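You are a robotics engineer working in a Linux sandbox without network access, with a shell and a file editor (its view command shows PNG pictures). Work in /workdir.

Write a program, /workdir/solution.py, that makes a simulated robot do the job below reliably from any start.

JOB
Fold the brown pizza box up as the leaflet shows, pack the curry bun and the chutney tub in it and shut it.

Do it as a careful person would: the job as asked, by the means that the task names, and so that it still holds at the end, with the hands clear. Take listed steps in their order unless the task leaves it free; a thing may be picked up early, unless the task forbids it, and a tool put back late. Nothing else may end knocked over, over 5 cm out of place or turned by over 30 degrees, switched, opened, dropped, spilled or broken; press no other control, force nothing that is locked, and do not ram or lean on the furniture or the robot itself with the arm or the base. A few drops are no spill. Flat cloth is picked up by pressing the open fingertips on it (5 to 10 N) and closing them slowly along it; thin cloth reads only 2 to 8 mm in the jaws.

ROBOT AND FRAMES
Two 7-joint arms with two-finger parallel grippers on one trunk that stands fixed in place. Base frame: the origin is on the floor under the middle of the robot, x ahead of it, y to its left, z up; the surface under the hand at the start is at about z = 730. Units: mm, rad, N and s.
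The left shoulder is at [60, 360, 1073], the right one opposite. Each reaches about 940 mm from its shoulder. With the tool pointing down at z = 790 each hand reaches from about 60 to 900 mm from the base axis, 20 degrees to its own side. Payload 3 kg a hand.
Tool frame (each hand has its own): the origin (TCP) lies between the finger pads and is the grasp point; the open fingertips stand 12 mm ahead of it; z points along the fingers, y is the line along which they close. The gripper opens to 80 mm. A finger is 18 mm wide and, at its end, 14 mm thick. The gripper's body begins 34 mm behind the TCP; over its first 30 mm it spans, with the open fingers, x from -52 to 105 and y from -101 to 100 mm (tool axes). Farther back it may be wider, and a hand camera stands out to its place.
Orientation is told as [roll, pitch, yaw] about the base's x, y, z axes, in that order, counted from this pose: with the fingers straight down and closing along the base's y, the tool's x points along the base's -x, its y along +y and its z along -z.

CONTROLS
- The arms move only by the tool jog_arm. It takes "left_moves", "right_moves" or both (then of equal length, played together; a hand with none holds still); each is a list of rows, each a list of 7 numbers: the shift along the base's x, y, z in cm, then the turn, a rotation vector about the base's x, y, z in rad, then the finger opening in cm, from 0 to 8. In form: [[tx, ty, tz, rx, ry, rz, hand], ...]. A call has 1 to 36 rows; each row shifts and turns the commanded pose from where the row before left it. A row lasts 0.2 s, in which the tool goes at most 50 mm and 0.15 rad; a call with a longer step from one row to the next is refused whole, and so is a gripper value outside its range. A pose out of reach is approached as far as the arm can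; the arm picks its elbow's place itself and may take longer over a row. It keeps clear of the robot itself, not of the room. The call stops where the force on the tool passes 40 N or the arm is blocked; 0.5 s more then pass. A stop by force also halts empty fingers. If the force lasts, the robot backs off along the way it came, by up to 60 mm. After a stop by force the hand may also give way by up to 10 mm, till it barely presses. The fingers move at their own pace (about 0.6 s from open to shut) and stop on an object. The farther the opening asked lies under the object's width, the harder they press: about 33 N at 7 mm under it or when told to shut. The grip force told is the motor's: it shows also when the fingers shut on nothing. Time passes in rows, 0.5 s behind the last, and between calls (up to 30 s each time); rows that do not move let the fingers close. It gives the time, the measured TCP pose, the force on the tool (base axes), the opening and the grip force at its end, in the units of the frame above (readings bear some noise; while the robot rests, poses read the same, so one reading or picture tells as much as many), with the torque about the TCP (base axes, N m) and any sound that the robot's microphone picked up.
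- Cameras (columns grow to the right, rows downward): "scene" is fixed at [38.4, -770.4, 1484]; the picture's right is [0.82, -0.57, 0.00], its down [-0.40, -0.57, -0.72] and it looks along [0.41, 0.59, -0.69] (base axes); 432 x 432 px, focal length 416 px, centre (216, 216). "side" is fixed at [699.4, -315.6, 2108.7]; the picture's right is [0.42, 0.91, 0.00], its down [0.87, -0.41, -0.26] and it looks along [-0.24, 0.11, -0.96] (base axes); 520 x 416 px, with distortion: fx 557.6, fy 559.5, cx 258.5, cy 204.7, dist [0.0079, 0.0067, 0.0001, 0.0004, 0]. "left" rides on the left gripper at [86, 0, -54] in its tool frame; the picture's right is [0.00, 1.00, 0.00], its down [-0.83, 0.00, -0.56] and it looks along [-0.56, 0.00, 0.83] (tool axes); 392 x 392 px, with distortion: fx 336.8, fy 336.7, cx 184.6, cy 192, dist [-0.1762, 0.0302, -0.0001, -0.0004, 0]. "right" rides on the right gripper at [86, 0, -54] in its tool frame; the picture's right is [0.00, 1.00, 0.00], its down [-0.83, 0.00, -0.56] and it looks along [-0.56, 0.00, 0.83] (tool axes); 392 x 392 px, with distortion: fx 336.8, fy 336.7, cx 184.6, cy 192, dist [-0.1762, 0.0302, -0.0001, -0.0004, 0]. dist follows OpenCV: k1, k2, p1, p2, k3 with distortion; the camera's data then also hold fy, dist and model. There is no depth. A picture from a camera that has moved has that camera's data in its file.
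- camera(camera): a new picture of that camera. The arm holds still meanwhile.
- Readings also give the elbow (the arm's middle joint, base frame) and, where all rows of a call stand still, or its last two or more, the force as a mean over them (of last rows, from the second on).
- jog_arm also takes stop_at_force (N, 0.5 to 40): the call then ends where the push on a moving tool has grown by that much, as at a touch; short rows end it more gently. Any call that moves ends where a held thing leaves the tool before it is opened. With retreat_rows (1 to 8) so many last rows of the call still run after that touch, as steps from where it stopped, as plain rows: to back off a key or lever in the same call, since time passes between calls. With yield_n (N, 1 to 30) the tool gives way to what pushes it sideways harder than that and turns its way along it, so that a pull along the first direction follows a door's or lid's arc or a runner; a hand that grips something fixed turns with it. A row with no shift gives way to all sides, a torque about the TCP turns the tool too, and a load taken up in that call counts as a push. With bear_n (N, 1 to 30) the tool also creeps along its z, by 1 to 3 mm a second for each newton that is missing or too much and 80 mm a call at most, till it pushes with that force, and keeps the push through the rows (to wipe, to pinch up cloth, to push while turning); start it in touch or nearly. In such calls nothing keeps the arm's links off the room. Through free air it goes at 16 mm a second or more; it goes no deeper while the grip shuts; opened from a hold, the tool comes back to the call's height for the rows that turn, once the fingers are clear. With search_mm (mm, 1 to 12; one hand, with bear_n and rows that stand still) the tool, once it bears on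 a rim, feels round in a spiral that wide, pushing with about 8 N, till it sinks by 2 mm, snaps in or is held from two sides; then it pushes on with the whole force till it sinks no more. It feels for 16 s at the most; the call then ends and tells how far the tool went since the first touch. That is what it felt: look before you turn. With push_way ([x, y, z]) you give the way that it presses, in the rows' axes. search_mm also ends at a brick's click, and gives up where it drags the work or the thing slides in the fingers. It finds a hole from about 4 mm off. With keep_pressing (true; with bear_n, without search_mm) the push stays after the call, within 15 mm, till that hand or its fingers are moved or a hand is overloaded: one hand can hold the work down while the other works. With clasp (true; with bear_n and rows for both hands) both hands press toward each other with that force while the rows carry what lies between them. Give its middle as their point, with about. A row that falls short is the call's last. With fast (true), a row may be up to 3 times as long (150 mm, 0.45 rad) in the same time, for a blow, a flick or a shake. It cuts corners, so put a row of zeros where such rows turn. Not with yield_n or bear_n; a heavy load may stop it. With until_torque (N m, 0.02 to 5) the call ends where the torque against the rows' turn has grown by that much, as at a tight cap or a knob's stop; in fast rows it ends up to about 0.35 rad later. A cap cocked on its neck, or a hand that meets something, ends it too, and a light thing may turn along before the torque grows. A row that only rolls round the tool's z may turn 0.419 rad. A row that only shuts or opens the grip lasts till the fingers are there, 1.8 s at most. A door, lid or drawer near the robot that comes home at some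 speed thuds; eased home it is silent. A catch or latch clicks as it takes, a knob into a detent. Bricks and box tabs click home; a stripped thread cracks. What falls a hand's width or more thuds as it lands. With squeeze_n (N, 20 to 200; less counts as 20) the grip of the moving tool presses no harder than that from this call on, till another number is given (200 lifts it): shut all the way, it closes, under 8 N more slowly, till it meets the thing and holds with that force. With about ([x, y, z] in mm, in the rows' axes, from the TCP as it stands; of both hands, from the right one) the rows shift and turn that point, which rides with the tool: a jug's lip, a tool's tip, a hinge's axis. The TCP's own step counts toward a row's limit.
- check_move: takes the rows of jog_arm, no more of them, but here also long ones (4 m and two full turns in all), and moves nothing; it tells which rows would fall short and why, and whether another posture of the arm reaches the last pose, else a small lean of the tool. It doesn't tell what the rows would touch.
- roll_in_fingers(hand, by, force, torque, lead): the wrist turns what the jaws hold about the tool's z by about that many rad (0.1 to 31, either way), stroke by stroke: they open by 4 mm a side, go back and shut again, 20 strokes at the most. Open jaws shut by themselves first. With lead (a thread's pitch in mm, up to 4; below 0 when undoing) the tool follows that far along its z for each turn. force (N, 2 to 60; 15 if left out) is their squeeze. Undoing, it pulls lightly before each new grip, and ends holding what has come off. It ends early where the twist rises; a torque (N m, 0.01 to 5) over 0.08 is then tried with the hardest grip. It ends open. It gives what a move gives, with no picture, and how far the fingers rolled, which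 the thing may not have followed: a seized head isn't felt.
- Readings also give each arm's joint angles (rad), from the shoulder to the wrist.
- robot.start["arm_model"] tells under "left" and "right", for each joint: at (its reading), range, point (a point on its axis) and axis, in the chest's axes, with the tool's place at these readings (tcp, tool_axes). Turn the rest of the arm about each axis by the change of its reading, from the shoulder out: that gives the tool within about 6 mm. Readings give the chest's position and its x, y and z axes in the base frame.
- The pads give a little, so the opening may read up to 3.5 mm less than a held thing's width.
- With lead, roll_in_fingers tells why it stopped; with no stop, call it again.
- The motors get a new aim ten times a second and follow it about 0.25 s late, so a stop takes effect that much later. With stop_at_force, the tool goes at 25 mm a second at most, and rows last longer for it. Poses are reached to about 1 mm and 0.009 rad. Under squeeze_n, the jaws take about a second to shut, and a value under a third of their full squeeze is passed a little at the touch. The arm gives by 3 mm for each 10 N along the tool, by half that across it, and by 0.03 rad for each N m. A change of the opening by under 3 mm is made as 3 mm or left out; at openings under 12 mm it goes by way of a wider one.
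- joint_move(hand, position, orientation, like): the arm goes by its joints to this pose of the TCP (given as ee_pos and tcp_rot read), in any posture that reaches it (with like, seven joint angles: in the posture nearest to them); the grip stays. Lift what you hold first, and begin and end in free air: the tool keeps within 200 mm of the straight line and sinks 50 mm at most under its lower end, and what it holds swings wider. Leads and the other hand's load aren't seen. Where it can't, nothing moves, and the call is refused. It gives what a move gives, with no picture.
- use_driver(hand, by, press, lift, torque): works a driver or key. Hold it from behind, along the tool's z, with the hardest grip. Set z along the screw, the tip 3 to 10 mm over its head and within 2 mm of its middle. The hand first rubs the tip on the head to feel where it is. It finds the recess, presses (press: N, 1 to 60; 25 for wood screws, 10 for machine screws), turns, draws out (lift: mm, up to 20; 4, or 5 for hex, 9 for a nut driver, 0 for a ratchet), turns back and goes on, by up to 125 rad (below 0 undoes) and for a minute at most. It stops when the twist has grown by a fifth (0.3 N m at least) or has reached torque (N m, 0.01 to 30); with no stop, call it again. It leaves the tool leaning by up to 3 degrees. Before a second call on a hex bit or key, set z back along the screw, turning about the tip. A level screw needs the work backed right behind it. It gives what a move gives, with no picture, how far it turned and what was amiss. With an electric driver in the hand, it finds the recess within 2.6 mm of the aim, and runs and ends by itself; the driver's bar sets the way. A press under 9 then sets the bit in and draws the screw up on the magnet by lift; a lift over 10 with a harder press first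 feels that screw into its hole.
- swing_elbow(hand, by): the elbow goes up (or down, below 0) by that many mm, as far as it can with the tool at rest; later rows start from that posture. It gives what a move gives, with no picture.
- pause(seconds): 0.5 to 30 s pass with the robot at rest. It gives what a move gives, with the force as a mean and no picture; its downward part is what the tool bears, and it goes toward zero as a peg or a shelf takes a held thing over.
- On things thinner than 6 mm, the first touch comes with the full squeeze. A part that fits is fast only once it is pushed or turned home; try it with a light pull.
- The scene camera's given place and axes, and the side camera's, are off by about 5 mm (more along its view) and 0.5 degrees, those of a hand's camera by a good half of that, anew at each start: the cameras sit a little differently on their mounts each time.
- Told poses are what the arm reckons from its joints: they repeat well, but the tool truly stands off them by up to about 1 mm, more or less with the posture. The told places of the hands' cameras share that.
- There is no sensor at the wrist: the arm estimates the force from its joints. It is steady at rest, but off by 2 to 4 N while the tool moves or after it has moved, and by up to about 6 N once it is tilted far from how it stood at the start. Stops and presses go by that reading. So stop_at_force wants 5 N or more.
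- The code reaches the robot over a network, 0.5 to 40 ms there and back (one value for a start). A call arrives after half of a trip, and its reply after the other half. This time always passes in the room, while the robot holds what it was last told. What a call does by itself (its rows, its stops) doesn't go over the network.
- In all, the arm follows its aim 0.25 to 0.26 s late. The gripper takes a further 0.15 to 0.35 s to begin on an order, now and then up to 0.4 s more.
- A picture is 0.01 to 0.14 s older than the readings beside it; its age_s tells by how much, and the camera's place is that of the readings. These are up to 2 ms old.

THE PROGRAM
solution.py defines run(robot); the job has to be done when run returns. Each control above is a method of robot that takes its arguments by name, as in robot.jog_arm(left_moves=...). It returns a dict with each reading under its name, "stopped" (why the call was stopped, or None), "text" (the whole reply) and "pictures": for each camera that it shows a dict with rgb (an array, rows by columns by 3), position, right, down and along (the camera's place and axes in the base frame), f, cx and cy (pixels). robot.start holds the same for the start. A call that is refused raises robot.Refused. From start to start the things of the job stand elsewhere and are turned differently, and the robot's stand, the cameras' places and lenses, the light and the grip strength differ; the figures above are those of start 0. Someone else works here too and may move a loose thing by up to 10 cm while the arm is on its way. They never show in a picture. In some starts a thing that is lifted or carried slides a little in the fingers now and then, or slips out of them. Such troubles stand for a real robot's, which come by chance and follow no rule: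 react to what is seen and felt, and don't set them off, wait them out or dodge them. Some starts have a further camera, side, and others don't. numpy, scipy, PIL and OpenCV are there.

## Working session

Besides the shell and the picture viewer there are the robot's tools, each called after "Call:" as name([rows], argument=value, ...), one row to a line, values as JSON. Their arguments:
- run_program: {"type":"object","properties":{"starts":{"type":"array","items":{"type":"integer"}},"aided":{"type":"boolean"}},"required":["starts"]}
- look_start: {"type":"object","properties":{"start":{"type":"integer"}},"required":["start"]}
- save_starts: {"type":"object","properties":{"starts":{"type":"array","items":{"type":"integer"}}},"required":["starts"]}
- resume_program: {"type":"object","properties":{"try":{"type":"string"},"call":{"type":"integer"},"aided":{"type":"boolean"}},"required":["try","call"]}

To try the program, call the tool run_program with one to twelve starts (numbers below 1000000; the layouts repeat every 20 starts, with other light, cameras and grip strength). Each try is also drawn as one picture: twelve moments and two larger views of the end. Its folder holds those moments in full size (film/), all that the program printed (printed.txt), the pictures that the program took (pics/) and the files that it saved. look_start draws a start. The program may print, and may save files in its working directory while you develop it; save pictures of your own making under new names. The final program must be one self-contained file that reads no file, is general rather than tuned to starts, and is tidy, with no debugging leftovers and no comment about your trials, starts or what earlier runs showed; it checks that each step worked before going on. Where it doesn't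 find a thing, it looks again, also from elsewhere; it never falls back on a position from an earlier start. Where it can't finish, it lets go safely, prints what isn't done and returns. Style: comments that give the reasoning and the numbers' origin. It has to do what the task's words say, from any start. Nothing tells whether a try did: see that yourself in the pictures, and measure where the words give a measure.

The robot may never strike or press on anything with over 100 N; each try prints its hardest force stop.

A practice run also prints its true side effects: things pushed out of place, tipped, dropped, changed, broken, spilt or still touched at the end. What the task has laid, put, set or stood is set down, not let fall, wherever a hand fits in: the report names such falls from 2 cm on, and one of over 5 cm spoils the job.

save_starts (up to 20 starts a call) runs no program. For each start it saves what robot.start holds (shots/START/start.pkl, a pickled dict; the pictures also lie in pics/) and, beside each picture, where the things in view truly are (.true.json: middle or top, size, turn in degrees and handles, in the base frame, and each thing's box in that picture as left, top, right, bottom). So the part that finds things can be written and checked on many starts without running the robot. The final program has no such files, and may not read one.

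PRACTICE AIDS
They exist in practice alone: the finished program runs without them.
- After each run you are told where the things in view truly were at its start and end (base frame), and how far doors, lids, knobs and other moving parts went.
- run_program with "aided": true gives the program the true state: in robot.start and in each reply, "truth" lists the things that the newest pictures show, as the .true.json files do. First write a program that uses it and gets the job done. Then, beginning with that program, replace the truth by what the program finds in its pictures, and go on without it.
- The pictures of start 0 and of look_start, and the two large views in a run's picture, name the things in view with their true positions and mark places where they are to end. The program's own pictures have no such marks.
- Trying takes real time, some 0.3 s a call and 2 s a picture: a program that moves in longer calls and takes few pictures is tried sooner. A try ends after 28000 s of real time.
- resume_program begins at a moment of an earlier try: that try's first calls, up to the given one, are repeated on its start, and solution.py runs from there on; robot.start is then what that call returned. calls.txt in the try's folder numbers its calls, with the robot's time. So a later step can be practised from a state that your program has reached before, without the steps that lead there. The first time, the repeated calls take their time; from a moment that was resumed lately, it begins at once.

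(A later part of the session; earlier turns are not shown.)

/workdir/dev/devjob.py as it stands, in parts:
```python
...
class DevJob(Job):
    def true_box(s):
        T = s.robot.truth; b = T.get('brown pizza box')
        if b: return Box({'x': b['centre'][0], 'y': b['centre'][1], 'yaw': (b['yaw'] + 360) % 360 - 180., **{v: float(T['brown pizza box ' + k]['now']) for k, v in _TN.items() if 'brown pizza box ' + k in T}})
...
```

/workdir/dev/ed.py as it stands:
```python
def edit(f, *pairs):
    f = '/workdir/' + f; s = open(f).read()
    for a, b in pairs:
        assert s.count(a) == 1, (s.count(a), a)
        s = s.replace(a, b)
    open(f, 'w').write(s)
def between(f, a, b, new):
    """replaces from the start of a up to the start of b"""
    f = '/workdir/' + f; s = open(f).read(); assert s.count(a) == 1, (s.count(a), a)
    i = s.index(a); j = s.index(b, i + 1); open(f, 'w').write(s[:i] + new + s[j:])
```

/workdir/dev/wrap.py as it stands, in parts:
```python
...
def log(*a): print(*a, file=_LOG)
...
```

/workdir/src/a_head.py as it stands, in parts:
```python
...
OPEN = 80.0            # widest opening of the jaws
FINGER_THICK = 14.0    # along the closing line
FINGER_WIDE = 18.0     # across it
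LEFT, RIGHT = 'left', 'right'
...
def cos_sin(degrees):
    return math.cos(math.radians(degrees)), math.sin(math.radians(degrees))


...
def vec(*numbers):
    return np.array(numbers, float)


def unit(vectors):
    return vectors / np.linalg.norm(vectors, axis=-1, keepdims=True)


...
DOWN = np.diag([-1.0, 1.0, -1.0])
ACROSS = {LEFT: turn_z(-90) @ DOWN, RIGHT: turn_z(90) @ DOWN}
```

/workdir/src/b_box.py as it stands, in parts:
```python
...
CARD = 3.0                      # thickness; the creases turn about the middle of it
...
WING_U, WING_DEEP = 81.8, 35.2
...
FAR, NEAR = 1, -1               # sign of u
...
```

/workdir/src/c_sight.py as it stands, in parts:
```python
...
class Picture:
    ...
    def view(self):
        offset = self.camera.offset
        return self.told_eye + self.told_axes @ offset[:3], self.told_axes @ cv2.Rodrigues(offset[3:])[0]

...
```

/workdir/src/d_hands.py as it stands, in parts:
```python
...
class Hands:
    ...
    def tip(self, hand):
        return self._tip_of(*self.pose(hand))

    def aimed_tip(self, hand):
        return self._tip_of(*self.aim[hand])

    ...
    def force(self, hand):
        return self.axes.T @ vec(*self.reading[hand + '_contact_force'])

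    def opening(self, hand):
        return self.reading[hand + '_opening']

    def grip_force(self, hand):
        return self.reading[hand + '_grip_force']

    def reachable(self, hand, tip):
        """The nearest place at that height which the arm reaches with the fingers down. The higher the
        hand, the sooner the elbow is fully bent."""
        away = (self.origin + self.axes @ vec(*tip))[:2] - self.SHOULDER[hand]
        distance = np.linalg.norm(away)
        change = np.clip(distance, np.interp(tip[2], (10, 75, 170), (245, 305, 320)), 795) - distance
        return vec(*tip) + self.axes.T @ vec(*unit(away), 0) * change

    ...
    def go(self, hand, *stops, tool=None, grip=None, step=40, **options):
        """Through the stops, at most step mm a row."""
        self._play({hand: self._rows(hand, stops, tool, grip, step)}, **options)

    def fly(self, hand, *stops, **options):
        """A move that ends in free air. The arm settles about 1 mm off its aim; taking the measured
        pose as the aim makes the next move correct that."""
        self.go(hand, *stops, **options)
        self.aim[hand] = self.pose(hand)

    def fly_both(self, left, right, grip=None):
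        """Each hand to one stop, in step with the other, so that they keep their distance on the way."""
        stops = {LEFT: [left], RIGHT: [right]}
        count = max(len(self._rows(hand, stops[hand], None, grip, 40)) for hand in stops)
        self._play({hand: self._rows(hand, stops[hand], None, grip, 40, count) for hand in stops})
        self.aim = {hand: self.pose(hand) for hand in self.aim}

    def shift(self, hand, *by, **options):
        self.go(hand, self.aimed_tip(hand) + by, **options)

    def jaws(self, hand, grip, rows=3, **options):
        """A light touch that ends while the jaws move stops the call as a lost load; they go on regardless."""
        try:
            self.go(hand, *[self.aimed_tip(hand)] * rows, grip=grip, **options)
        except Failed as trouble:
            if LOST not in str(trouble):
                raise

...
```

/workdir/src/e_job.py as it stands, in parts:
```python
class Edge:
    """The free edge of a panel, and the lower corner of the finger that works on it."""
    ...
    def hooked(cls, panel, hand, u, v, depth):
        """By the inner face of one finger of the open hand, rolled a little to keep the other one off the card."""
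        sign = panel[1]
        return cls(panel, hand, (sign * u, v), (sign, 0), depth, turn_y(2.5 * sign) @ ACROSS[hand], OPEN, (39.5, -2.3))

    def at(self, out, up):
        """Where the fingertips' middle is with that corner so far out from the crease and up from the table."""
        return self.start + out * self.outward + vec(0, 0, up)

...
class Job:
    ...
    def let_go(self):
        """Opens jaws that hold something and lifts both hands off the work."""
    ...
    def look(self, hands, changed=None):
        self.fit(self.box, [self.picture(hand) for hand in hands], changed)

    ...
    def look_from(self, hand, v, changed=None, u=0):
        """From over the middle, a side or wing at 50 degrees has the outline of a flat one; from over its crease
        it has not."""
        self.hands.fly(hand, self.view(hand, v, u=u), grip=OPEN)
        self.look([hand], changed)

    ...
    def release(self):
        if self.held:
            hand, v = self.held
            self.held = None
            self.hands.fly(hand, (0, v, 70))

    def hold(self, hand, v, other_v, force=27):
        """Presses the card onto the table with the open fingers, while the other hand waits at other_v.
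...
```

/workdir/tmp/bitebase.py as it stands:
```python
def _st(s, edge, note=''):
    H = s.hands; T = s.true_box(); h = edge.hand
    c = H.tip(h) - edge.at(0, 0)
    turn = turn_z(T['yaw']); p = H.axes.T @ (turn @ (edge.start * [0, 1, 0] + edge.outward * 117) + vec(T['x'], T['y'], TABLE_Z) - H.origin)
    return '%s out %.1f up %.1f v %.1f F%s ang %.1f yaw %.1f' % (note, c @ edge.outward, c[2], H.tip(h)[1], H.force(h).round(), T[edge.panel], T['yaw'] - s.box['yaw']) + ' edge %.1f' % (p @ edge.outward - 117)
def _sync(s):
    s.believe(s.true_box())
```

```bash
cd /workdir; ./lg 065 '^S|STOP|!!|==|fit' 200
```

```text
== fold the near wing t=350 elbows [array([ 339.,  277., 1221.]), array([ 163., -612., 1254.])]
    fit 0.92 0.5s err(-2.3 1.1 -0.2) Lfe 90/0 Rfe 90/0 Lbe 103/97 fw 90/47 wt 82/48 iw 98/56
S (7, -2.5, 1) aim -4.0 pre out 33.7 up 0.0 v -187.3 F[-7.  1.  2.] ang 0.2 yaw 0.2 edge -2.8 | up out 30.5 up 9.0 v -187.0 F[-2. -0. -3.] ang 1.7 yaw -0.8 edge -0.6
    fit 0.85 0.3s err(-3.3 1.4 1.0) Lfe 90/0 Rfe 90/0 fw 90/47 wt 82/48 iw 98/55
S (7, -2.5, 4) aim -5.4 pre out 33.5 up 0.0 v -187.5 F[-6.  3.  2.] ang 1.2 yaw -1.0 edge 0.1 | up out 30.1 up 8.6 v -187.1 F[ 0.  0. -3.] ang 1.4 yaw -1.0 edge -1.9
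    fit 0.84 0.3s err(-3.7 1.9 0.9) Lfe 90/0 Rfe 90/0 fw 90/47 wt 82/47 iw 98/55
S (10, -2.5, 1) aim -6.0 pre out 33.5 up 0.2 v -187.5 F[-10.   4.   4.] ang 0.1 yaw -0.9 edge -0.9 | up out 28.6 up 9.4 v -187.0 F[-0.  0. -3.] ang 1.0 yaw -0.9 edge -1.9
    fit 0.86 0.3s err(-2.8 1.0 0.5) Lfe 90/0 Rfe 90/0 fw 90/47 wt 82/47 iw 98/55
S (10, -2.5, 4) aim -5.3 pre out 33.5 up -0.1 v -187.5 F[-9.  6.  6.] ang 0.2 yaw -0.5 edge -1.0 | up out 30.3 up 7.4 v -186.9 F[-1. -0. -1.] ang 0.9 yaw -0.5 edge -1.0
    fit 0.86 0.3s err(-3.1 1.2 0.6) Lfe 90/0 Rfe 90/0 fw 90/47 wt 82/47 iw 98/55
S (10, -0.5, 2) aim -7.9 pre out 33.0 up 0.1 v -187.2 F[-10.   2.   1.] ang 0.5 yaw -0.6 edge -2.2 | up out 32.0 up 5.4 v -186.4 F[-7. -0. -6.] ang 8.3 yaw -0.6 edge -3.2
    fit 0.87 0.2s err(-3.5 1.4 0.3) Lfe 90/0 Rfe 90/0 Lbe 90/97 fw 90/47 wt 82/47 iw 98/55
S (10, -5, 2) aim -5.9 pre out 33.3 up -0.2 v -188.3 F[-10.   5.   8.] ang 0.8 yaw -0.3 edge -2.4 | up out 30.6 up 8.2 v -187.8 F[-1. -0. -2.] ang 0.9 yaw -0.3 edge -2.4
    fit 0.90 0.2s err(-3.2 1.5 0.4) Lfe 90/0 Rfe 90/0 Lbe 89/97 fw 90/47 wt 82/47 iw 98/55
S (14, -2.5, 1) aim -7.7 pre out 34.0 up 0.1 v -187.6 F[-13.   4.   3.] ang 0.4 yaw -0.4 edge -1.9 | up out 32.4 up 6.8 v -186.8 F[-8.  0. -6.] ang 9.0 yaw -0.4 edge -2.9
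    fit 0.87 0.2s err(-3.5 1.7 0.2) Lfe 90/0 Rfe 90/0 Lbe 90/97 fw 90/47 wt 82/47 iw 98/55
S (14, -2.5, 4) aim -9.1 pre out 32.9 up 0.0 v -187.5 F[-15.   5.   6.] ang 0.2 yaw -0.2 edge -2.9 | up out 31.6 up 5.9 v -186.9 F[-10.   2.  -5.] ang 8.8 yaw -1.2 edge -2.6
    fit 0.87 0.2s err(-3.3 1.0 0.9) Lfe 90/0 Rfe 90/0 Lbe 90/97 fw 90/47 wt 82/47 iw 98/55
S (19, -2.5, 1) aim -12.4 pre out 32.9 up -0.1 v -188.4 F[-18.   8.   7.] ang 0.5 yaw -0.9 edge -0.4 | up out 29.6 up 5.3 v -187.1 F[-12.   3.  -6.] ang 8.7 yaw -1.9 edge -3.2
    fit 0.87 0.2s err(-3.0 1.2 1.1) Lfe 90/0 Rfe 90/0 Lbe 89/97 fw 90/47 wt 82/47 iw 98/55
S (19, -2.5, 4) aim -11.2 pre out 32.8 up 0.0 v -187.5 F[-18.   7.   6.] ang 0.7 yaw -1.1 edge -0.5 | up out 30.8 up 5.5 v -186.8 F[-12.   3.  -4.] ang 9.5 yaw -1.1 edge -4.5
    fit 0.88 0.3s err(-2.6 2.2 0.6) Lfe 90/0 Rfe 90/0 Lbe 89/97 fw 90/47 wt 82/47 iw 98/55
```

```bash
cd /workdir; ./lg 062_start13 '.' 170 | sed -n '/fold the near wing/,$p' | sed -n 1,42p
```

```text
== fold the near wing t=350 elbows [array([ 339.,  277., 1221.]), array([ 163., -612., 1254.])]
[185] release L(0.5 54.9 70.0) F(-2 0 -2) Ls=75 Rs=73 Lfe=74 Rfe=76 fw=47 wt=48 iw=56 box<451 -119 732 2/0>
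[186] fly_both L(0.4 -120.0 169.9) F(-1 0 -1) R(0.4 -298.2 90.3) F(0 1 2)
    fit 0.91 0.5s err(-2.2 1.1 -0.1) Rs 79/73 Lfe 90/74 Rfe 90/76 fw 90/47 wt 82/48 iw 98/56
[189] hold R(-0.4 -296.8 12.1) F(-1 1 2)
[190] hold R(0.5 -298.0 2.7) F(-5 -3 21)
[191] hold R(0.5 -298.0 2.6) F(-6 -3 26)
[192] pry L(-84.6 -187.1 11.3) F(-1 -0 -1) R(0.5 -298.1 2.6) F(-5 -3 27)
[193] pry L(-84.2 -187.4 2.4) F(-1 0 3) R(0.6 -298.1 2.6) F(-5 -3 26)
[194] pry L(-73.9 -187.8 2.2) F(-16 6 5) R(2.0 -298.3 2.7) F(-1 -4 24) box<454 -119 732 1/0>
[195] pry L(-57.5 -187.3 24.2) F(-0 0 -0) R(3.7 -298.1 2.6) F(5 -3 25) box<461 -119 732 0/0>
[196] pry L(-84.2 -186.1 82.4) F(-1 0 -2) R(3.7 -298.1 2.6) F(4 -3 26)
[197] look_from L(-0.5 -120.2 170.0) F(1 -1 -2) R(3.6 -298.0 2.6) F(4 -3 26)
    fit 0.83 0.3s err(-3.3 1.5 1.1) Lfe 90/73 Rfe 90/76 fw 90/46 wt 82/48 iw 98/55 Rw 2/0
[199] pry L(-84.7 -187.4 10.0) F(-1 1 -0) R(-0.2 -298.3 2.6) F(4 -3 26)
[200] pry L(-83.5 -187.1 2.4) F(-0 2 3) R(-0.2 -298.2 2.6) F(4 -3 26)
[201] pry L(-74.5 -187.7 2.2) F(-19 8 6) R(0.1 -298.7 2.6) F(6 -4 25)
[202] pry L(-56.6 -187.4 23.8) F(0 0 -2) R(0.7 -298.9 2.8) F(6 -3 26) box<474 -121 732 -2/0>
[203] pry L(-83.4 -186.9 83.4) F(-1 0 -2) R(0.6 -298.9 2.8) F(6 -3 25)
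[204] look_from L(0.2 -120.2 170.5) F(1 0 -2) R(0.4 -298.8 2.8) F(5 -4 26)
    fit 0.92 0.3s err(-2.2 1.2 0.6) Lfe 90/72 Rfe 90/75 fw 90/46 wt 82/48 iw 98/55 Rw 2/0
[206] pry L(-84.0 -186.7 11.1) F(-1 1 -0) R(-0.9 -296.6 2.8) F(6 -3 26)
[207] pry L(-84.1 -187.7 2.3) F(-1 3 6) R(-0.9 -296.5 2.8) F(6 -3 26)
[208] pry L(-75.9 -188.3 2.2) F(-20 9 9) R(-1.0 -296.7 2.8) F(7 -3 25)
[209] pry L(-58.0 -187.6 22.7) F(-1 -0 -4) R(-0.5 -297.1 2.8) F(7 -4 26) box<486 -124 732 -4/0>
[210] pry L(-83.3 -187.3 81.5) F(0 0 -2) R(-0.7 -297.0 2.8) F(7 -3 25)
[211] look_from L(0.2 -120.3 169.4) F(-1 1 -1) R(-0.8 -296.9 2.8) F(6 -4 26)
    fit 0.91 0.3s err(-0.9 1.7 -0.1) Lfe 90/72 Rfe 90/75 Rbe 91/98 fw 90/46 wt 82/48 iw 98/55 Rw 2/0
[213] pry L(-85.1 -187.5 10.5) F(1 1 -0) R(-1.5 -295.1 2.8) F(6 -3 26)
[214] pry L(-83.5 -187.0 2.8) F(1 3 5) R(-1.5 -295.1 2.8) F(7 -3 25)
[215] pry L(-74.0 -187.6 2.5) F(-21 7 6) R(-0.8 -295.7 2.8) F(9 -4 25) box<491 -125 732 -5/0>
[216] pry L(-55.4 -186.9 23.1) F(0 1 -2) R(-1.0 -295.6 2.7) F(7 -5 27) box<503 -129 732 -7/0>
[217] pry L(-83.0 -186.7 81.4) F(0 1 -2) R(-1.1 -295.5 2.7) F(6 -5 26)
[218] look_from L(-0.3 -120.5 169.4) F(-2 -0 -2) R(-1.3 -295.5 2.7) F(5 -6 27)
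    fit 0.91 0.3s err(-0.7 2.3 -0.2) Lfe 90/72 Rfe 90/75 Rbe 90/98 fw 90/45 wt 82/48 iw 98/55 Rw 3/0
!! fold the near wing Failed('its edge does not come off the table')
[220] let_go L(-10.1 -117.5 169.8) F(-2 -0 -2) R(-2.1 -292.8 2.7) F(6 -5 27)
[221] let_go L(-8.6 -116.6 169.9) F(-2 -0 -2) R(-2.1 -292.7 2.7) F(6 -4 26)
[222] let_go R(-2.2 -292.8 2.8) F(6 -4 26)
[223] let_go R(-1.8 -293.5 110.4) F(-2 2 -2) box<501 -128 732 -7/0>
[224] go_home R(462.6 -417.0 229.6) F(-1 0 -1)
[225] take_posture R(470.3 -480.1 200.2) F(-1 -1 -1)
```

```bash
cd /workdir; cp tmp/bitebase.py tmp/extra.py; cat >> tmp/extra.py <<'EOF'
def _try(s, edge, press, lead, top, by, view):
    H = s.hands; d = edge.depth; hand = edge.hand; b0 = s.true_box().place
    H.fly(hand, edge.at(d + 7, 50), edge.at(d + 7, 8), tool=edge.tool, grip=edge.grip, step=30)
    H.go(hand, edge.at(d + 6, 2.5), *[edge.at(d + 6, up) for up in np.arange(1.6, -2.1, -0.9)], step=3)
    level = vec(0, 0, np.clip(H.tip(hand)[2] - edge.at(0, 0)[2], -1, 1))
    out = d - 3
    H.go(hand, *(np.array([edge.at(d + 6, 0.8), edge.at(out, 0.8), edge.at(out, -1.5)]) + level), step=2.5)
    for _ in range(5):
        miss = 14 - H.force(hand) @ edge.outward
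        if miss < 1.5: break
        out -= min(miss / 2, 4); H.go(hand, edge.at(out, -1.5) + level, step=2)
    txt = ''; along = H.aimed_tip(hand)
    def axes(a):
        c, sn = cos_sin(a); return c * edge.outward + vec(0, 0, sn), vec(0, 0, c) - sn * edge.outward
    for angle in range(by, top + 1, by):
        corner = H.tip(hand) - edge.at(0, 0) - level
        now = math.degrees(math.asin(np.clip(corner[2] / d, 0, 0.9)))
        r0, _ = axes(now); r, t = axes(angle)
        H.go(hand, edge.at(corner @ edge.outward, corner[2]) + level + d * (r - r0) - press * r + lead * t, step=3)
        F = H.force(hand); txt += ' %d:%.0f r%.0f t%.0f' % (angle, s.true_box()[edge.panel], F @ r, -F @ t)
    log('S', (press, lead, by), 'aim %.1f' % (out - d), txt, '| moved', s.true_box().place - b0)
    for angle in range(top - by, 0, -by)[:3]:
        r, t = axes(angle); H.go(hand, H.aimed_tip(hand) - d * math.radians(by) * t + 2 * r, step=3)
    H.go(hand, edge.at(d + 7, 10), step=3)
    s.look_from(hand, view, {edge.panel: (0, 24)})
def _wing(s, sign):
    H = s.hands; s.hold(RIGHT, -298, -120)
    edge = Edge.hooked(('wing', sign), LEFT, WING_U, -187, WING_DEEP)
    for press, lead, top, by in ((6, 1.5, 28, 7), (6, 0, 28, 7), (7, 1.5, 28, 14), (5, 1.5, 28, 7), (8, 1.5, 28, 7), (6.5, 1.5, 48, 8)):
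        try: _try(s, edge, press, lead, top, by, -120)
        except Failed as e:
            log('S fail', e); s.let_go(); s.hold(RIGHT, -298, -120)
def _wings(s, sign):
    if sign == NEAR: return _wing(s, sign)
    H = s.hands; s.hold(LEFT, -165, -330)
    edge = Edge.hooked(('wing', sign), RIGHT, WING_U, -278, WING_DEEP)
    for press, lead, top, by in ((5, 1.5, 28, 7), (4, 1.5, 28, 7), (6, 1.5, 28, 7), (5, 1.5, 48, 8)):
        try: _try(s, edge, press, lead, top, by, -330)
        except Failed as e:
            log('S fail', e); s.let_go(); s.hold(LEFT, -165, -330)
Job.fold_wing = _wings
EOF
./mk trust=0 tries=1 until=far_wing run=062_start13 after=set_the_back extra=tmp/extra.py
```

```text
resume 062_start13 call 184
```

Call:
resume_program(try="062_start13", call=184, aided=true)

```text
start 13: the program ran to its end; ended at 550 s after 164 calls; force stops 0; side effects: bun box lid is still touched; picture: runs/066_start13/film.png
truly, at the start (base frame, mm): brown pizza box middle [510.0, -41.0, 731.0], turned 143.0 degrees; curry bun middle [637.0, 252.0, 757.0], turned -70.0 degrees; brown pizza box inside top [509.0, -42.0, 733.0], turned 143.0 degrees; chutney tub middle [533.0, 215.0, 756.0], turned -70.0 degrees; brown pizza box left side middle [596.0, -106.0, 731.0], turned to 0.0 degrees (shut 90.0, open 0.0); brown pizza box left back ear middle [527.0, -196.0, 731.0], turned to 0.0 degrees (shut 90.0, open 0.0); pizza box leaflet middle [807.0, -156.0, 863.0], turned -87.0 degrees; brown pizza box left front ear middle [666.0, -15.0, 731.0], turned to -0.0 degrees (shut 90.0, open 0.0); brown pizza box back wall middle [441.0, -131.0, 731.0], turned to -0.0 degrees (shut 90.0, open 0.0); serving board middle [599.0, 238.0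, 736.0], turned -70.0 degrees; brown pizza box front wall middle [579.0, 49.0, 731.0], turned to -0.0 degrees (shut 90.0, open 0.0); brown pizza box wall top middle [594.0, 69.0, 731.0], turned to -0.0 degrees (shut 90.0, open 0.0); brown pizza box right side middle [424.0, 25.0, 731.0], turned to 0.0 degrees (shut 90.0, open 0.0); brown pizza box inner wall middle [609.0, 88.0, 731.0], turned to 0.0 degrees (shut 90.0, open 0.0); brown pizza box left lid wing middle [452.0, -279.0, 731.0], turned to 0.0 degrees (shut 90.0, open 0.0); brown pizza box right back ear middle [356.0, -65.0, 731.0], turned to 0.0 degrees (shut 90.0, open 0.0)
truly, at the end (base frame, mm): brown pizza box middle [495.0, -129.0, 732.0], turned 172.0 degrees; curry bun middle [637.0, 252.0, 757.0], turned -70.0 degrees; chutney tub middle [533.0, 215.0, 756.0], turned -70.0 degrees; brown pizza box back wall middle [480.0, -241.0, 731.0], turned to -0.1 degrees (shut 90.0, open 0.0); brown pizza box lid middle [466.0, -348.0, 731.0], turned to 0.1 degrees (shut 90.0, open 0.0); brown pizza box left back ear middle [553.0, -223.0, 759.0], turned to 96.5 degrees (shut 90.0, open 0.0); brown pizza box right back ear middle [414.0, -204.0, 760.0], turned to 97.4 degrees (shut 90.0, open 0.0); brown pizza box left lid wing middle [563.0, -364.0, 732.0], turned to 0.2 degrees (shut 90.0, open 0.0); brown pizza box right lid wing middle [368.0, -338.0, 732.0], turned to 0.3 degrees (shut 90.0, open 0.0); brown pizza box lid flap middle [452.0, -451.0, 732.0], turned to 1.0 degrees (shut 90.0, open 0.0); brown pizza box left side middle [587.0, -141.0, 752.0], turned to 73.3 degrees (shut 90.0, open 0.0); brown pizza box right side middle [402.0, -117.0, 752.0], turned to 71.2 degrees (shut 90.0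, open 0.0); brown pizza box right front ear middle [439.0, -25.0, 760.0], turned to 74.4 degrees (shut 90.0, open 0.0); brown pizza box inner wall middle [509.0, -26.0, 780.0], turned to 55.1 degrees (shut 90.0, open 0.0); brown pizza box wall top middle [511.0, -8.0, 765.0], turned to 47.0 degrees (shut 90.0, open 0.0); pizza box leaflet middle [807.0, -156.0, 863.0], turned -87.0 degrees
truly, parts that move: brown pizza box left side turns from 90 (shut) to 0 (open) degrees: 0 at the start, 0 to 86.7 on the way, 73.3 at the end; brown pizza box left back ear turns from 90 (shut) to 0 (open) degrees: 0 at the start, 0 to 96.8 on the way, 96.5 at the end; brown pizza box left front ear turns from 90 (shut) to 0 (open) degrees: -0 at the start, -0 to 71.6 on the way, 71.5 at the end; brown pizza box back wall turns from 90 (shut) to 0 (open) degrees: -0 at the start, -0.3 to -0 on the way, -0.1 at the end; brown pizza box front wall turns from 90 (shut) to 0 (open) degrees: -0 at the start, -0 to 87.8 on the way, 47 at the end; brown pizza box wall top turns from 90 (shut) to 0 (open) degrees: -0 at the start, -0 to 63.3 on the way, 47 at the end; brown pizza box right side turns from 90 (shut) to 0 (open) degrees: 0 at the start, 0 to 86.7 on the way, 71.2 at the end; brown pizza box inner wall turns from 90 (shut) to 0 (open) degrees: 0 at the start, 0 to 89.3 on the way, 55.1 at the end
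Not done: fold the flap; raise back wall and lid; pack the curry bun; pack the chutney tub; shut the box
```

```bash
cd /workdir; ./lg 066 '^S|STOP|!!|==|fit' 220 | sed 's/Lfe.*iw 98\/5.//'
```

```text
== fold the near wing t=350 elbows [array([ 339.,  277., 1221.]), array([ 163., -612., 1254.])]
    fit 0.90 0.4s err(-2.4 0.4 -0.1) 
S (6, 1.5, 7) aim -8.0  7:4 r9 t6 14:8 r10 t8 21:11 r10 t10 28:0 r1 t2 | moved [10.  0. -2.]
    fit 0.84 0.3s err(-3.7 1.4 1.0)  Rw 2/0
S (6, 0, 7) aim -8.8  7:2 r10 t3 14:7 r9 t6 21:10 r10 t8 28:13 r9 t11 | moved [2. 0. 0.]
    fit 0.89 0.3s err(-1.3 0.9 0.3)  Rw 3/0
S (7, 1.5, 14) aim -9.7  14:8 r7 t6 28:13 r9 t10 | moved [ 5.  0. -1.]
    fit 0.93 0.3s err(-0.9 1.1 0.5)  Rw 4/0
S (5, 1.5, 7) aim -8.9  7:4 r7 t5 14:8 r8 t8 21:11 r7 t9 28:0 r-2 t1 | moved [3. 0. 0.]
    fit 0.90 0.3s err(-0.3 1.4 0.0)  Rw 3/0
S (8, 1.5, 7) aim -8.7  7:4 r11 t5 14:8 r11 t7 21:12 r11 t10 28:0 r-0 t1 | moved [18. -4. -3.]
    fit 0.90 0.3s err(-0.7 1.8 -0.1)  Rw 1/0
S (6.5, 1.5, 8) aim -7.0  8:4 r11 t6 16:9 r10 t9 24:12 r10 t10 32:0 r-1 t1 40:0 r-1 t1 48:0 r0 t1 | moved [ 8. -2. -1.]
    fit 0.90 0.3s err(-0.6 1.9 -0.5)  Rw 2/0
== fold the far wing t=464 elbows [array([ 307.,  197., 1212.]), array([ 136., -660., 1177.])]
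    fit 0.94 0.5s err(-2.0 0.0 -0.0) 
S (5, 1.5, 7) aim -7.0  7:7 r11 t5 14:13 r11 t8 21:0 r-1 t-0 28:0 r-0 t0 | moved [ 2. -1. -1.]
    fit 1.00 0.2s err(-1.7 -0.0 0.2)  Lw 2/0
S (4, 1.5, 7) aim -8.2  7:8 r10 t3 14:0 r1 t-0 21:0 r-1 t1 28:0 r1 t1 | moved [ 1. -1. -1.]
    fit 1.00 0.2s err(-2.5 -0.1 0.7)  Lw 1/0
S (6, 1.5, 7) aim -6.6  7:10 r14 t4 14:0 r1 t-1 21:0 r2 t-1 28:0 r0 t1 | moved [ 0. -1.  0.]
    fit 1.00 0.2s err(-1.8 0.3 0.2)  Lw 2/0
S (5, 1.5, 8) aim -8.0  8:10 r11 t4 16:0 r1 t1 24:0 r-1 t1 32:0 r-0 t1 40:0 r-0 t1 48:0 r-1 t-1 | moved [ 1.  0. -1.]
    fit 1.00 0.2s err(-1.8 0.3 0.7)  Lw 1/0
```

View /workdir/start0/pics/000_left.png

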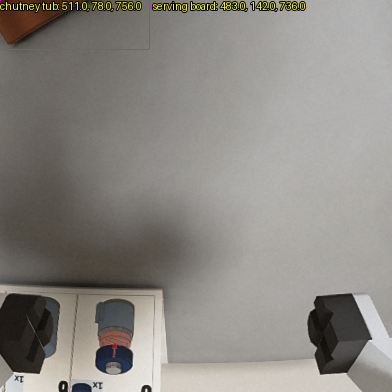

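```bash
cd /workdir; for r in 05[3-9]* 062*; do :; done; for d in runs/05[3-8]* runs/062*; do awk -v d=$(basename $d) '/^==/{if(n)printf "%s:%d ", name, n/5; n=0; name=$4"_"$5; if($4=="front")name="fw"} / pry /{n++} END{if(n)printf "%s:%d ", name, n/5; print d}' $d/log.txt; done; ./lg 062_start6 '.' 150 | sed -n '/fold the front wall/,/lock the/p'
```

```text
053_start10
053_start13
053_start19
054_start10
054_start19
054_start6
055_start4
056_start15
056_start5
near_side:3 far_side:2 057_start0
near_side:1 far_side:2 fw:2 near_wing:3 057_start4
near_wing:1 far_wing:1 flap_t=491:1 058_start4
near_side:1 far_side:2 fw:1 near_wing:4 far_wing:4 062_start1
near_side:1 062_start10
near_side:1 far_side:1 fw:2 near_wing:12 062_start13
near_side:3 far_side:1 fw:1 062_start6
== fold the front wall up t=272 elbows [array([ 282.,  327., 1310.]), array([ 261., -609., 1137.])]
[137] pry L(1.2 198.9 8.3) F(0 0 0) R(0.9 -54.2 3.0) F(-0 -1 26)
[138] pry L(-0.8 197.8 0.7) F(0 2 8) R(0.9 -54.2 3.0) F(0 -1 25)
[139] pry L(1.0 190.1 0.6) F(-2 19 13) R(1.0 -56.2 2.8) F(0 -6 26)
[140] pry L(-0.1 156.2 63.9) F(1 4 1) R(0.8 -57.0 2.9) F(-1 -7 27) Ls=65 Rs=66 Lfe=56 fw=35 wt=19 iw=12 box<484 -186 731 1/0>
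[141] pry L(0.0 197.4 79.9) F(-1 -0 -1) R(0.9 -56.7 2.9) F(-0 -6 26) Lfe=54 fw=12 wt=6 iw=1
[142] look_from L(-0.0 169.4 169.8) F(1 0 0) R(0.9 -56.6 2.9) F(0 -5 25)
    fit 0.86 0.2s err(0.4 -1.0 0.2) fw 14/12
[144] bend L(-0.3 197.3 7.9) F(-0 -0 2) R(0.7 -53.6 2.9) F(1 -5 27)
[145] bend L(0.5 76.5 74.8) F(0 3 2) R(0.7 -53.4 2.9) F(1 -5 26) Ls=62 Rs=62 Lfe=111 Rfe=111 fw=100 wt=17 iw=9
[146] bend L(0.7 179.3 132.4) F(0 0 0) R(0.7 -53.2 2.9) F(2 -4 25) Lfe=63 Rfe=63 fw=46 wt=7 iw=1
[147] look_from L(0.1 169.7 170.1) F(-0 -1 -0) R(0.7 -53.2 2.9) F(1 -4 26)
    fit 0.74 0.3s err(0.5 0.5 0.3) Lfe 49/63 Rfe 53/63 fw 50/46 wt 0/7
== lock the inner wall t=299 elbows [array([ 267.,  346., 1325.]), array([ 261., -609., 1137.])]
```

```bash
cd /workdir; cp tmp/bitebase.py tmp/extra.py; cat >> tmp/extra.py <<'EOF'
def _try(s, edge, push, press, lead, top, by):
    H = s.hands; d = edge.depth; hand = edge.hand; b0 = s.true_box().place
    H.fly(hand, edge.at(d + 7, 8), tool=edge.tool, grip=edge.grip, step=30)
    H.go(hand, edge.at(d + 6, 2.5), *[edge.at(d + 6, up) for up in np.arange(1.6, -2.1, -0.9)], step=3)
    level = vec(0, 0, np.clip(H.tip(hand)[2] - edge.at(0, 0)[2], -1, 1))
    out = d - 3
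    H.go(hand, *(np.array([edge.at(d + 6, 0.8), edge.at(out, 0.8), edge.at(out, -1.5)]) + level), step=2.5)
    for _ in range(5):
        miss = push - H.force(hand) @ edge.outward
        if miss < 1.5: break
        out -= min(miss / 2, 4); H.go(hand, edge.at(out, -1.5) + level, step=2)
    txt = 'at %.1f' % ((H.tip(hand) - edge.at(d, 0)) @ edge.outward)
    def axes(a):
        c, sn = cos_sin(a); return c * edge.outward + vec(0, 0, sn), vec(0, 0, c) - sn * edge.outward
    for angle in range(by, top + 1, by):
        corner = H.tip(hand) - edge.at(0, 0) - level
        now = math.degrees(math.asin(np.clip(corner[2] / d, 0, 0.9)))
        r0, _ = axes(now); r, t = axes(angle)
        H.go(hand, edge.at(corner @ edge.outward, corner[2]) + level + d * (r - r0) - press * r + lead * t, step=3)
        now = math.degrees(math.asin(np.clip((H.tip(hand) - edge.at(0, 0) - level)[2] / d, 0, 0.9))); r, t = axes(now)
        F = H.force(hand); txt += ' %d:%.0f r%.0f t%.0f' % (now, s.true_box()[edge.panel], F @ r, -F @ t)
    log('S', (push, press, lead, by), 'aim %.1f' % (out - d), txt, '| moved', s.true_box().place - b0)
    for angle in range(top - by, 0, -by)[:3]:
        r, t = axes(angle); H.go(hand, H.aimed_tip(hand) - d * math.radians(by) * t + 2 * r, step=3)
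    H.go(hand, edge.at(d + 7, 10), step=3)
def _hold(s, hand, u, v, other, ou, ov):
    H = s.hands; s.release()
    H.fly_both(s.view(LEFT, -120), s.view(RIGHT, -298), grip=OPEN); s.look([LEFT, RIGHT])
    st = {hand: (H.reachable(hand, (u, v, 40)), DOWN), other: (H.reachable(other, (ou, ov, 40)), DOWN)}
    H.fly_both(st[LEFT], st[RIGHT])
    H.fly(hand, (u, v, 12)); H.go(hand, (u, v, 4), (u, v, -5), step=2); s.held = hand, v
    for _ in range(3):
        missing = 26 - H.force(hand)[2]
        if missing > 2.5: H.shift(hand, 0, 0, -missing / 3, step=2.5)
def _wings(s, sign):
    H = s.hands
    if sign == NEAR:
        _hold(s, RIGHT, 40, -240, LEFT, -135, -200); hand, v = LEFT, -200; vs = ((14, 6.5, 2, 28, 7), (18, 9, 2, 28, 7), (18, 9, 2, 28, 14), (18, 9, 2, 48, 8))
    else:
        _hold(s, LEFT, -40, -195, RIGHT, 135, -235); hand, v = RIGHT, -235; vs = ((14, 5, 1, 28, 7), (18, 7, 1, 28, 7), (18, 7, 1, 28, 14), (18, 7, 1, 48, 8))
    edge = Edge(('wing', sign), hand, (sign * WING_U, v), (sign, 0), WING_DEEP, DOWN, 0, (-FINGER_WIDE / 2, 0))
    for a in vs: _try(s, edge, *a)
    H.shift(hand, 0, 0, 50); H.shift(LEFT if hand == RIGHT else RIGHT, 0, 0, 50); s.held = None
Job.fold_wing = _wings
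EOF
./mk trust=0 tries=1 until=far_wing run=062_start13 after=set_the_back extra=tmp/extra.py
```

```text
resume 062_start13 call 184
```

Call:
resume_program(try="062_start13", call=184, aided=true)

```text
start 13: the program ran to its end; ended at 360 s after 9 calls; force stops 1, the hardest at 48 N; side effects: none; picture: runs/067_start13/film.png
truly, at the start (base frame, mm): brown pizza box middle [510.0, -41.0, 731.0], turned 143.0 degrees; curry bun middle [637.0, 252.0, 757.0], turned -70.0 degrees; brown pizza box inside top [509.0, -42.0, 733.0], turned 143.0 degrees; chutney tub middle [533.0, 215.0, 756.0], turned -70.0 degrees; brown pizza box left side middle [596.0, -106.0, 731.0], turned to 0.0 degrees (shut 90.0, open 0.0); brown pizza box left back ear middle [527.0, -196.0, 731.0], turned to 0.0 degrees (shut 90.0, open 0.0); pizza box leaflet middle [807.0, -156.0, 863.0], turned -87.0 degrees; brown pizza box left front ear middle [666.0, -15.0, 731.0], turned to -0.0 degrees (shut 90.0, open 0.0); brown pizza box back wall middle [441.0, -131.0, 731.0], turned to -0.0 degrees (shut 90.0, open 0.0); serving board middle [599.0, 238.0, 736.0], turned -70.0 degrees; brown pizza box front wall middle [579.0, 49.0, 731.0], turned to -0.0 degrees (shut 90.0, open 0.0); brown pizza box wall top middle [594.0, 69.0, 731.0], turned to -0.0 degrees (shut 90.0, open 0.0); brown pizza box right side middle [424.0, 25.0, 731.0], turned to 0.0 degrees (shut 90.0, open 0.0); brown pizza box inner wall middle [609.0, 88.0, 731.0], turned to 0.0 degrees (shut 90.0, open 0.0); brown pizza box left lid wing middle [452.0, -279.0, 731.0], turned to 0.0 degrees (shut 90.0, open 0.0); brown pizza box right back ear middle [356.0, -65.0, 731.0], turned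 to 0.0 degrees (shut 90.0, open 0.0)
truly, at the end (base frame, mm): brown pizza box middle [451.0, -119.0, 731.0], turned -178.0 degrees; curry bun middle [637.0, 252.0, 757.0], turned -70.0 degrees; chutney tub middle [533.0, 215.0, 756.0], turned -70.0 degrees; brown pizza box right back ear middle [383.0, -206.0, 759.0], turned to 97.6 degrees (shut 90.0, open 0.0); brown pizza box lid flap middle [459.0, -444.0, 732.0], turned to 0.0 degrees (shut 90.0, open 0.0); brown pizza box lid middle [457.0, -340.0, 731.0], turned to 0.0 degrees (shut 90.0, open 0.0); brown pizza box back wall middle [454.0, -232.0, 731.0], turned to -0.0 degrees (shut 90.0, open 0.0); brown pizza box right lid wing middle [358.0, -346.0, 732.0], turned to 0.0 degrees (shut 90.0, open 0.0); brown pizza box left lid wing middle [555.0, -340.0, 732.0], turned to 0.0 degrees (shut 90.0, open 0.0); brown pizza box left back ear middle [521.0, -202.0, 758.0], turned to 96.7 degrees (shut 90.0, open 0.0); brown pizza box right side middle [358.0, -121.0, 752.0], turned to 73.1 degrees (shut 90.0, open 0.0); brown pizza box left side middle [543.0, -116.0, 752.0], turned to 75.3 degrees (shut 90.0, open 0.0); brown pizza box inner wall middle [448.0, -17.0, 780.0], turned to 55.7 degrees (shut 90.0, open 0.0); brown pizza box wall top middle [448.0, 2.0, 766.0], turned to 47.6 degrees (shut 90.0, open 0.0); pizza box leaflet middle [807.0, -156.0, 863.0], turned -87.0 degrees
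truly, parts that move: brown pizza box left side turns from 90 (shut) to 0 (open) degrees: 0 at the start, 0 to 86.7 on the way, 75.3 at the end; brown pizza box left back ear turns from 90 (shut) to 0 (open) degrees: 0 at the start, 0 to 96.8 on the way, 96.7 at the end; brown pizza box left front ear turns from 90 (shut) to 0 (open) degrees: -0 at the start, -0 to 73.7 on the way, 73.7 at the end; brown pizza box back wall turns from 90 (shut) to 0 (open) degrees: -0 at the start, -0 to -0 on the way, -0 at the end; brown pizza box front wall turns from 90 (shut) to 0 (open) degrees: -0 at the start, -0 to 87.8 on the way, 47 at the end; brown pizza box wall top turns from 90 (shut) to 0 (open) degrees: -0 at the start, -0 to 63.3 on the way, 47.6 at the end; brown pizza box right side turns from 90 (shut) to 0 (open) degrees: 0 at the start, 0 to 86.7 on the way, 73.1 at the end; brown pizza box inner wall turns from 90 (shut) to 0 (open) degrees: 0 at the start, 0 to 89.3 on the way, 55.7 at the end
Could not fold the near wing: left hand out of reach, approached as far as the arm can: row 9 (row 9: the arm would meet the other arm; short by 9.0 mm and 0.07 rad)
Not done: fold the near wing; fold the far wing; fold the flap; raise back wall and lid; pack the curry bun; pack the chutney tub; shut the box
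```

```bash
cd /workdir; ./lg 067 '^S|STOP|SHORT|!!|==|fit|_hold' 220 | sed 's/Lfe.*iw 98\/5.//'
```

```text
== fold the near wing t=350 elbows [array([ 339.,  277., 1221.]), array([ 163., -612., 1254.])]
    fit 0.85 0.5s err(-1.5 0.7 -0.3) 
[189] fly_both L(-54.6 -157.0 87.3) F(2 2 -3) R(20.6 -273.6 87.5) F(-0 -0 1) STOP stopped in row 9 (left hand): the force on the tool passed its limit at 48 N (the readings are from after the  SHORT row 9 (row 9: the arm
!! fold the near wing Failed('left hand out of reach, approached as far as the arm can: row 9 (row 9: the arm would meet the other arm; short by 9.0 mm and 0.07 rad)')
```

```bash
cd /workdir; python3 - <<'EOF'
import sys; sys.path.insert(0,'dev')
from ed import *
edit('tmp/extra.py', ("    H.fly_both(st[LEFT], st[RIGHT])\n", "    H.fly_both((st[LEFT][0] * (1, 0, 0) + (0, -60, 100), DOWN), (st[RIGHT][0] * (1, 0, 0) + (0, -310, 100), DOWN))\n    H.fly_both(st[LEFT], st[RIGHT]); log('S elbows', H.reading['left_elbow'], H.reading['right_elbow'])\n"),
 ("H.shift(LEFT if hand == RIGHT else RIGHT, 0, 0, 50); s.held = None", "H.shift(LEFT if hand == RIGHT else RIGHT, 0, 0, 50); s.held = None\n    H.fly_both((H.tip(LEFT) * (1, 0, 0) + (0, -60, 100), DOWN), (H.tip(RIGHT) * (1, 0, 0) + (0, -310, 100), DOWN))"))
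EOF
./mk trust=0 tries=1 until=far_wing run=062_start13 after=set_the_back extra=tmp/extra.py
```

```text
resume 062_start13 call 184
```

Call:
resume_program(try="062_start13", call=184, aided=true)

```text
start 13: the program ran to its end; ended at 364 s after 10 calls; force stops 0; side effects: none; picture: runs/068_start13/film.png
truly, at the start (base frame, mm): brown pizza box middle [510.0, -41.0, 731.0], turned 143.0 degrees; curry bun middle [637.0, 252.0, 757.0], turned -70.0 degrees; brown pizza box inside top [509.0, -42.0, 733.0], turned 143.0 degrees; chutney tub middle [533.0, 215.0, 756.0], turned -70.0 degrees; brown pizza box left side middle [596.0, -106.0, 731.0], turned to 0.0 degrees (shut 90.0, open 0.0); brown pizza box left back ear middle [527.0, -196.0, 731.0], turned to 0.0 degrees (shut 90.0, open 0.0); pizza box leaflet middle [807.0, -156.0, 863.0], turned -87.0 degrees; brown pizza box left front ear middle [666.0, -15.0, 731.0], turned to -0.0 degrees (shut 90.0, open 0.0); brown pizza box back wall middle [441.0, -131.0, 731.0], turned to -0.0 degrees (shut 90.0, open 0.0); serving board middle [599.0, 238.0, 736.0], turned -70.0 degrees; brown pizza box front wall middle [579.0, 49.0, 731.0], turned to -0.0 degrees (shut 90.0, open 0.0); brown pizza box wall top middle [594.0, 69.0, 731.0], turned to -0.0 degrees (shut 90.0, open 0.0); brown pizza box right side middle [424.0, 25.0, 731.0], turned to 0.0 degrees (shut 90.0, open 0.0); brown pizza box inner wall middle [609.0, 88.0, 731.0], turned to 0.0 degrees (shut 90.0, open 0.0); brown pizza box left lid wing middle [452.0, -279.0, 731.0], turned to 0.0 degrees (shut 90.0, open 0.0); brown pizza box right back ear middle [356.0, -65.0, 731.0], turned to 0.0 degrees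 (shut 90.0, open 0.0)
truly, at the end (base frame, mm): brown pizza box middle [451.0, -119.0, 731.0], turned -178.0 degrees; curry bun middle [637.0, 252.0, 757.0], turned -70.0 degrees; chutney tub middle [533.0, 215.0, 756.0], turned -70.0 degrees; brown pizza box right back ear middle [383.0, -206.0, 759.0], turned to 97.6 degrees (shut 90.0, open 0.0); brown pizza box lid middle [457.0, -340.0, 731.0], turned to 0.0 degrees (shut 90.0, open 0.0); brown pizza box left lid wing middle [555.0, -340.0, 732.0], turned to 0.0 degrees (shut 90.0, open 0.0); brown pizza box lid flap middle [459.0, -444.0, 732.0], turned to 0.0 degrees (shut 90.0, open 0.0); brown pizza box right lid wing middle [358.0, -346.0, 732.0], turned to 0.0 degrees (shut 90.0, open 0.0); brown pizza box back wall middle [454.0, -232.0, 731.0], turned to -0.0 degrees (shut 90.0, open 0.0); brown pizza box right side middle [358.0, -121.0, 752.0], turned to 73.1 degrees (shut 90.0, open 0.0); brown pizza box left back ear middle [521.0, -202.0, 758.0], turned to 96.7 degrees (shut 90.0, open 0.0); brown pizza box left side middle [543.0, -116.0, 752.0], turned to 75.3 degrees (shut 90.0, open 0.0); brown pizza box inner wall middle [448.0, -17.0, 780.0], turned to 55.7 degrees (shut 90.0, open 0.0); brown pizza box wall top middle [448.0, 2.0, 766.0], turned to 47.6 degrees (shut 90.0, open 0.0); brown pizza box left front ear middle [515.0, -21.0, 759.0], turned to 73.7 degrees (shut 90.0, open 0.0); pizza box leaflet middle [807.0, -156.0, 863.0], turned -87.0 degrees
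truly, parts that move: brown pizza box left side turns from 90 (shut) to 0 (open) degrees: 0 at the start, 0 to 86.7 on the way, 75.3 at the end; brown pizza box left back ear turns from 90 (shut) to 0 (open) degrees: 0 at the start, 0 to 96.8 on the way, 96.7 at the end; brown pizza box left front ear turns from 90 (shut) to 0 (open) degrees: -0 at the start, -0 to 73.7 on the way, 73.7 at the end; brown pizza box back wall turns from 90 (shut) to 0 (open) degrees: -0 at the start, -0 to -0 on the way, -0 at the end; brown pizza box front wall turns from 90 (shut) to 0 (open) degrees: -0 at the start, -0 to 87.8 on the way, 47 at the end; brown pizza box wall top turns from 90 (shut) to 0 (open) degrees: -0 at the start, -0 to 63.3 on the way, 47.6 at the end; brown pizza box right side turns from 90 (shut) to 0 (open) degrees: 0 at the start, 0 to 86.7 on the way, 73.1 at the end; brown pizza box inner wall turns from 90 (shut) to 0 (open) degrees: 0 at the start, 0 to 89.3 on the way, 55.7 at the end
Could not fold the near wing: left hand out of reach, approached as far as the arm can: row 4 (row 4: the arm would meet the other arm; short by 11.0 mm and 0.0 rad)
Not done: fold the near wing; fold the far wing; fold the flap; raise back wall and lid; pack the curry bun; pack the chutney tub; shut the box
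```

```bash
cd /workdir; ./lg 068 '^S|STOP|SHORT|!!|==|fit|_hold' 220 | sed 's/Lfe.*iw 98\/5.//'
```

```text
== fold the near wing t=350 elbows [array([ 339.,  277., 1221.]), array([ 163., -612., 1254.])]
    fit 0.85 0.5s err(-1.5 0.7 -0.3) 
[190] fly_both L(-134.4 -152.8 57.7) F(0 1 -2) R(40.2 -264.2 58.5) F(-1 1 -1) STOP stopped in row 4 (left hand): the arm was blocked (arm near the other arm); the commanded pose is now the meas SHORT row 4 (row 4: the ar
!! fold the near wing Failed('left hand out of reach, approached as far as the arm can: row 4 (row 4: the arm would meet the other arm; short by 11.0 mm and 0.0 rad)')
```

```bash
cd /workdir; cp tmp/bitebase.py tmp/extra.py; cat >> tmp/extra.py <<'EOF'
def _one(s, panel, hand, crease, outward, d, tool, top, press=8, verbose=False, gap=6):
    H = s.hands; o = vec(*outward, 0); Z = vec(0, 0, 1); C = vec(*crease, 0); b0 = s.true_box().place
    P = C + o * (d + gap - OPEN - FINGER_THICK) + Z * CARD
    def pose(angle, extra=0.0, down=0.0, out=0.0):
        c, sn = cos_sin(angle)
        E = C + o * (d * c + out) + Z * d * sn
        line = unit(E - P); rise = math.asin(line[2]) + math.radians(extra)
        M = (E + P + FINGER_THICK * line) / 2
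        return M - Z * down, cv2.Rodrigues(np.cross(o, Z) * rise)[0] @ tool
    tip, t0 = pose(0, out=gap)
    H.fly(hand, (tip + Z * 60, t0), (tip + Z * 8, t0), grip=OPEN, step=30)
    H.go(hand, pose(0, 0, -2, gap), pose(0, 0, press, gap), step=2)
    txt = 'down F%s' % H.force(hand).round()
    H.go(hand, *[pose(0, 0, press)] * 6, grip=58, squeeze_n=20)
    txt += ' shut g%.1f/%.0f F%s' % (H.opening(hand), H.grip_force(hand), H.force(hand).round())
    try:
        for angle in range(8, top + 1, 8):
            H.go(hand, *[pose(a, 2, press) for a in (angle - 4, angle)], step=3)
            txt += ' %d:%.0f g%.1f' % (angle, s.true_box()[panel], H.opening(hand)) + (' F%s' % H.force(hand).round() if verbose else '')
        H.go(hand, *[pose(a, 2, press) for a in range(top - 8, top - 25, -4)], step=3)
    except Failed as e: txt += ' STOP ' + str(e)[:80]
    H.jaws(hand, OPEN); H.shift(hand, *(Z * 10), step=3); H.fly(hand, (tip + Z * 60, t0))
    log('S', panel, press, txt, '| rest %.1f moved' % s.true_box()[panel], s.true_box().place - b0)
def _wings(s, sign):
    H = s.hands; s.release()
    hand = LEFT if sign == NEAR else RIGHT
    H.fly_both(s.view(LEFT, -120 if sign == NEAR else 0), s.view(RIGHT, -400 if sign == NEAR else -298), grip=OPEN); s.look([LEFT, RIGHT])
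    for top, press, vb in ((24, 8, 1), (24, 6, 0), (24, 10, 0), (56, 8, 1)):
        _one(s, ('wing', sign), hand, (sign * WING_U, -215), (sign, 0), WING_DEEP, ACROSS[hand], top, press, vb)
Job.fold_wing = _wings
EOF
./mk trust=0 tries=1 until=far_wing run=062_start13 after=set_the_back extra=tmp/extra.py
```

```text
resume 062_start13 call 184
```

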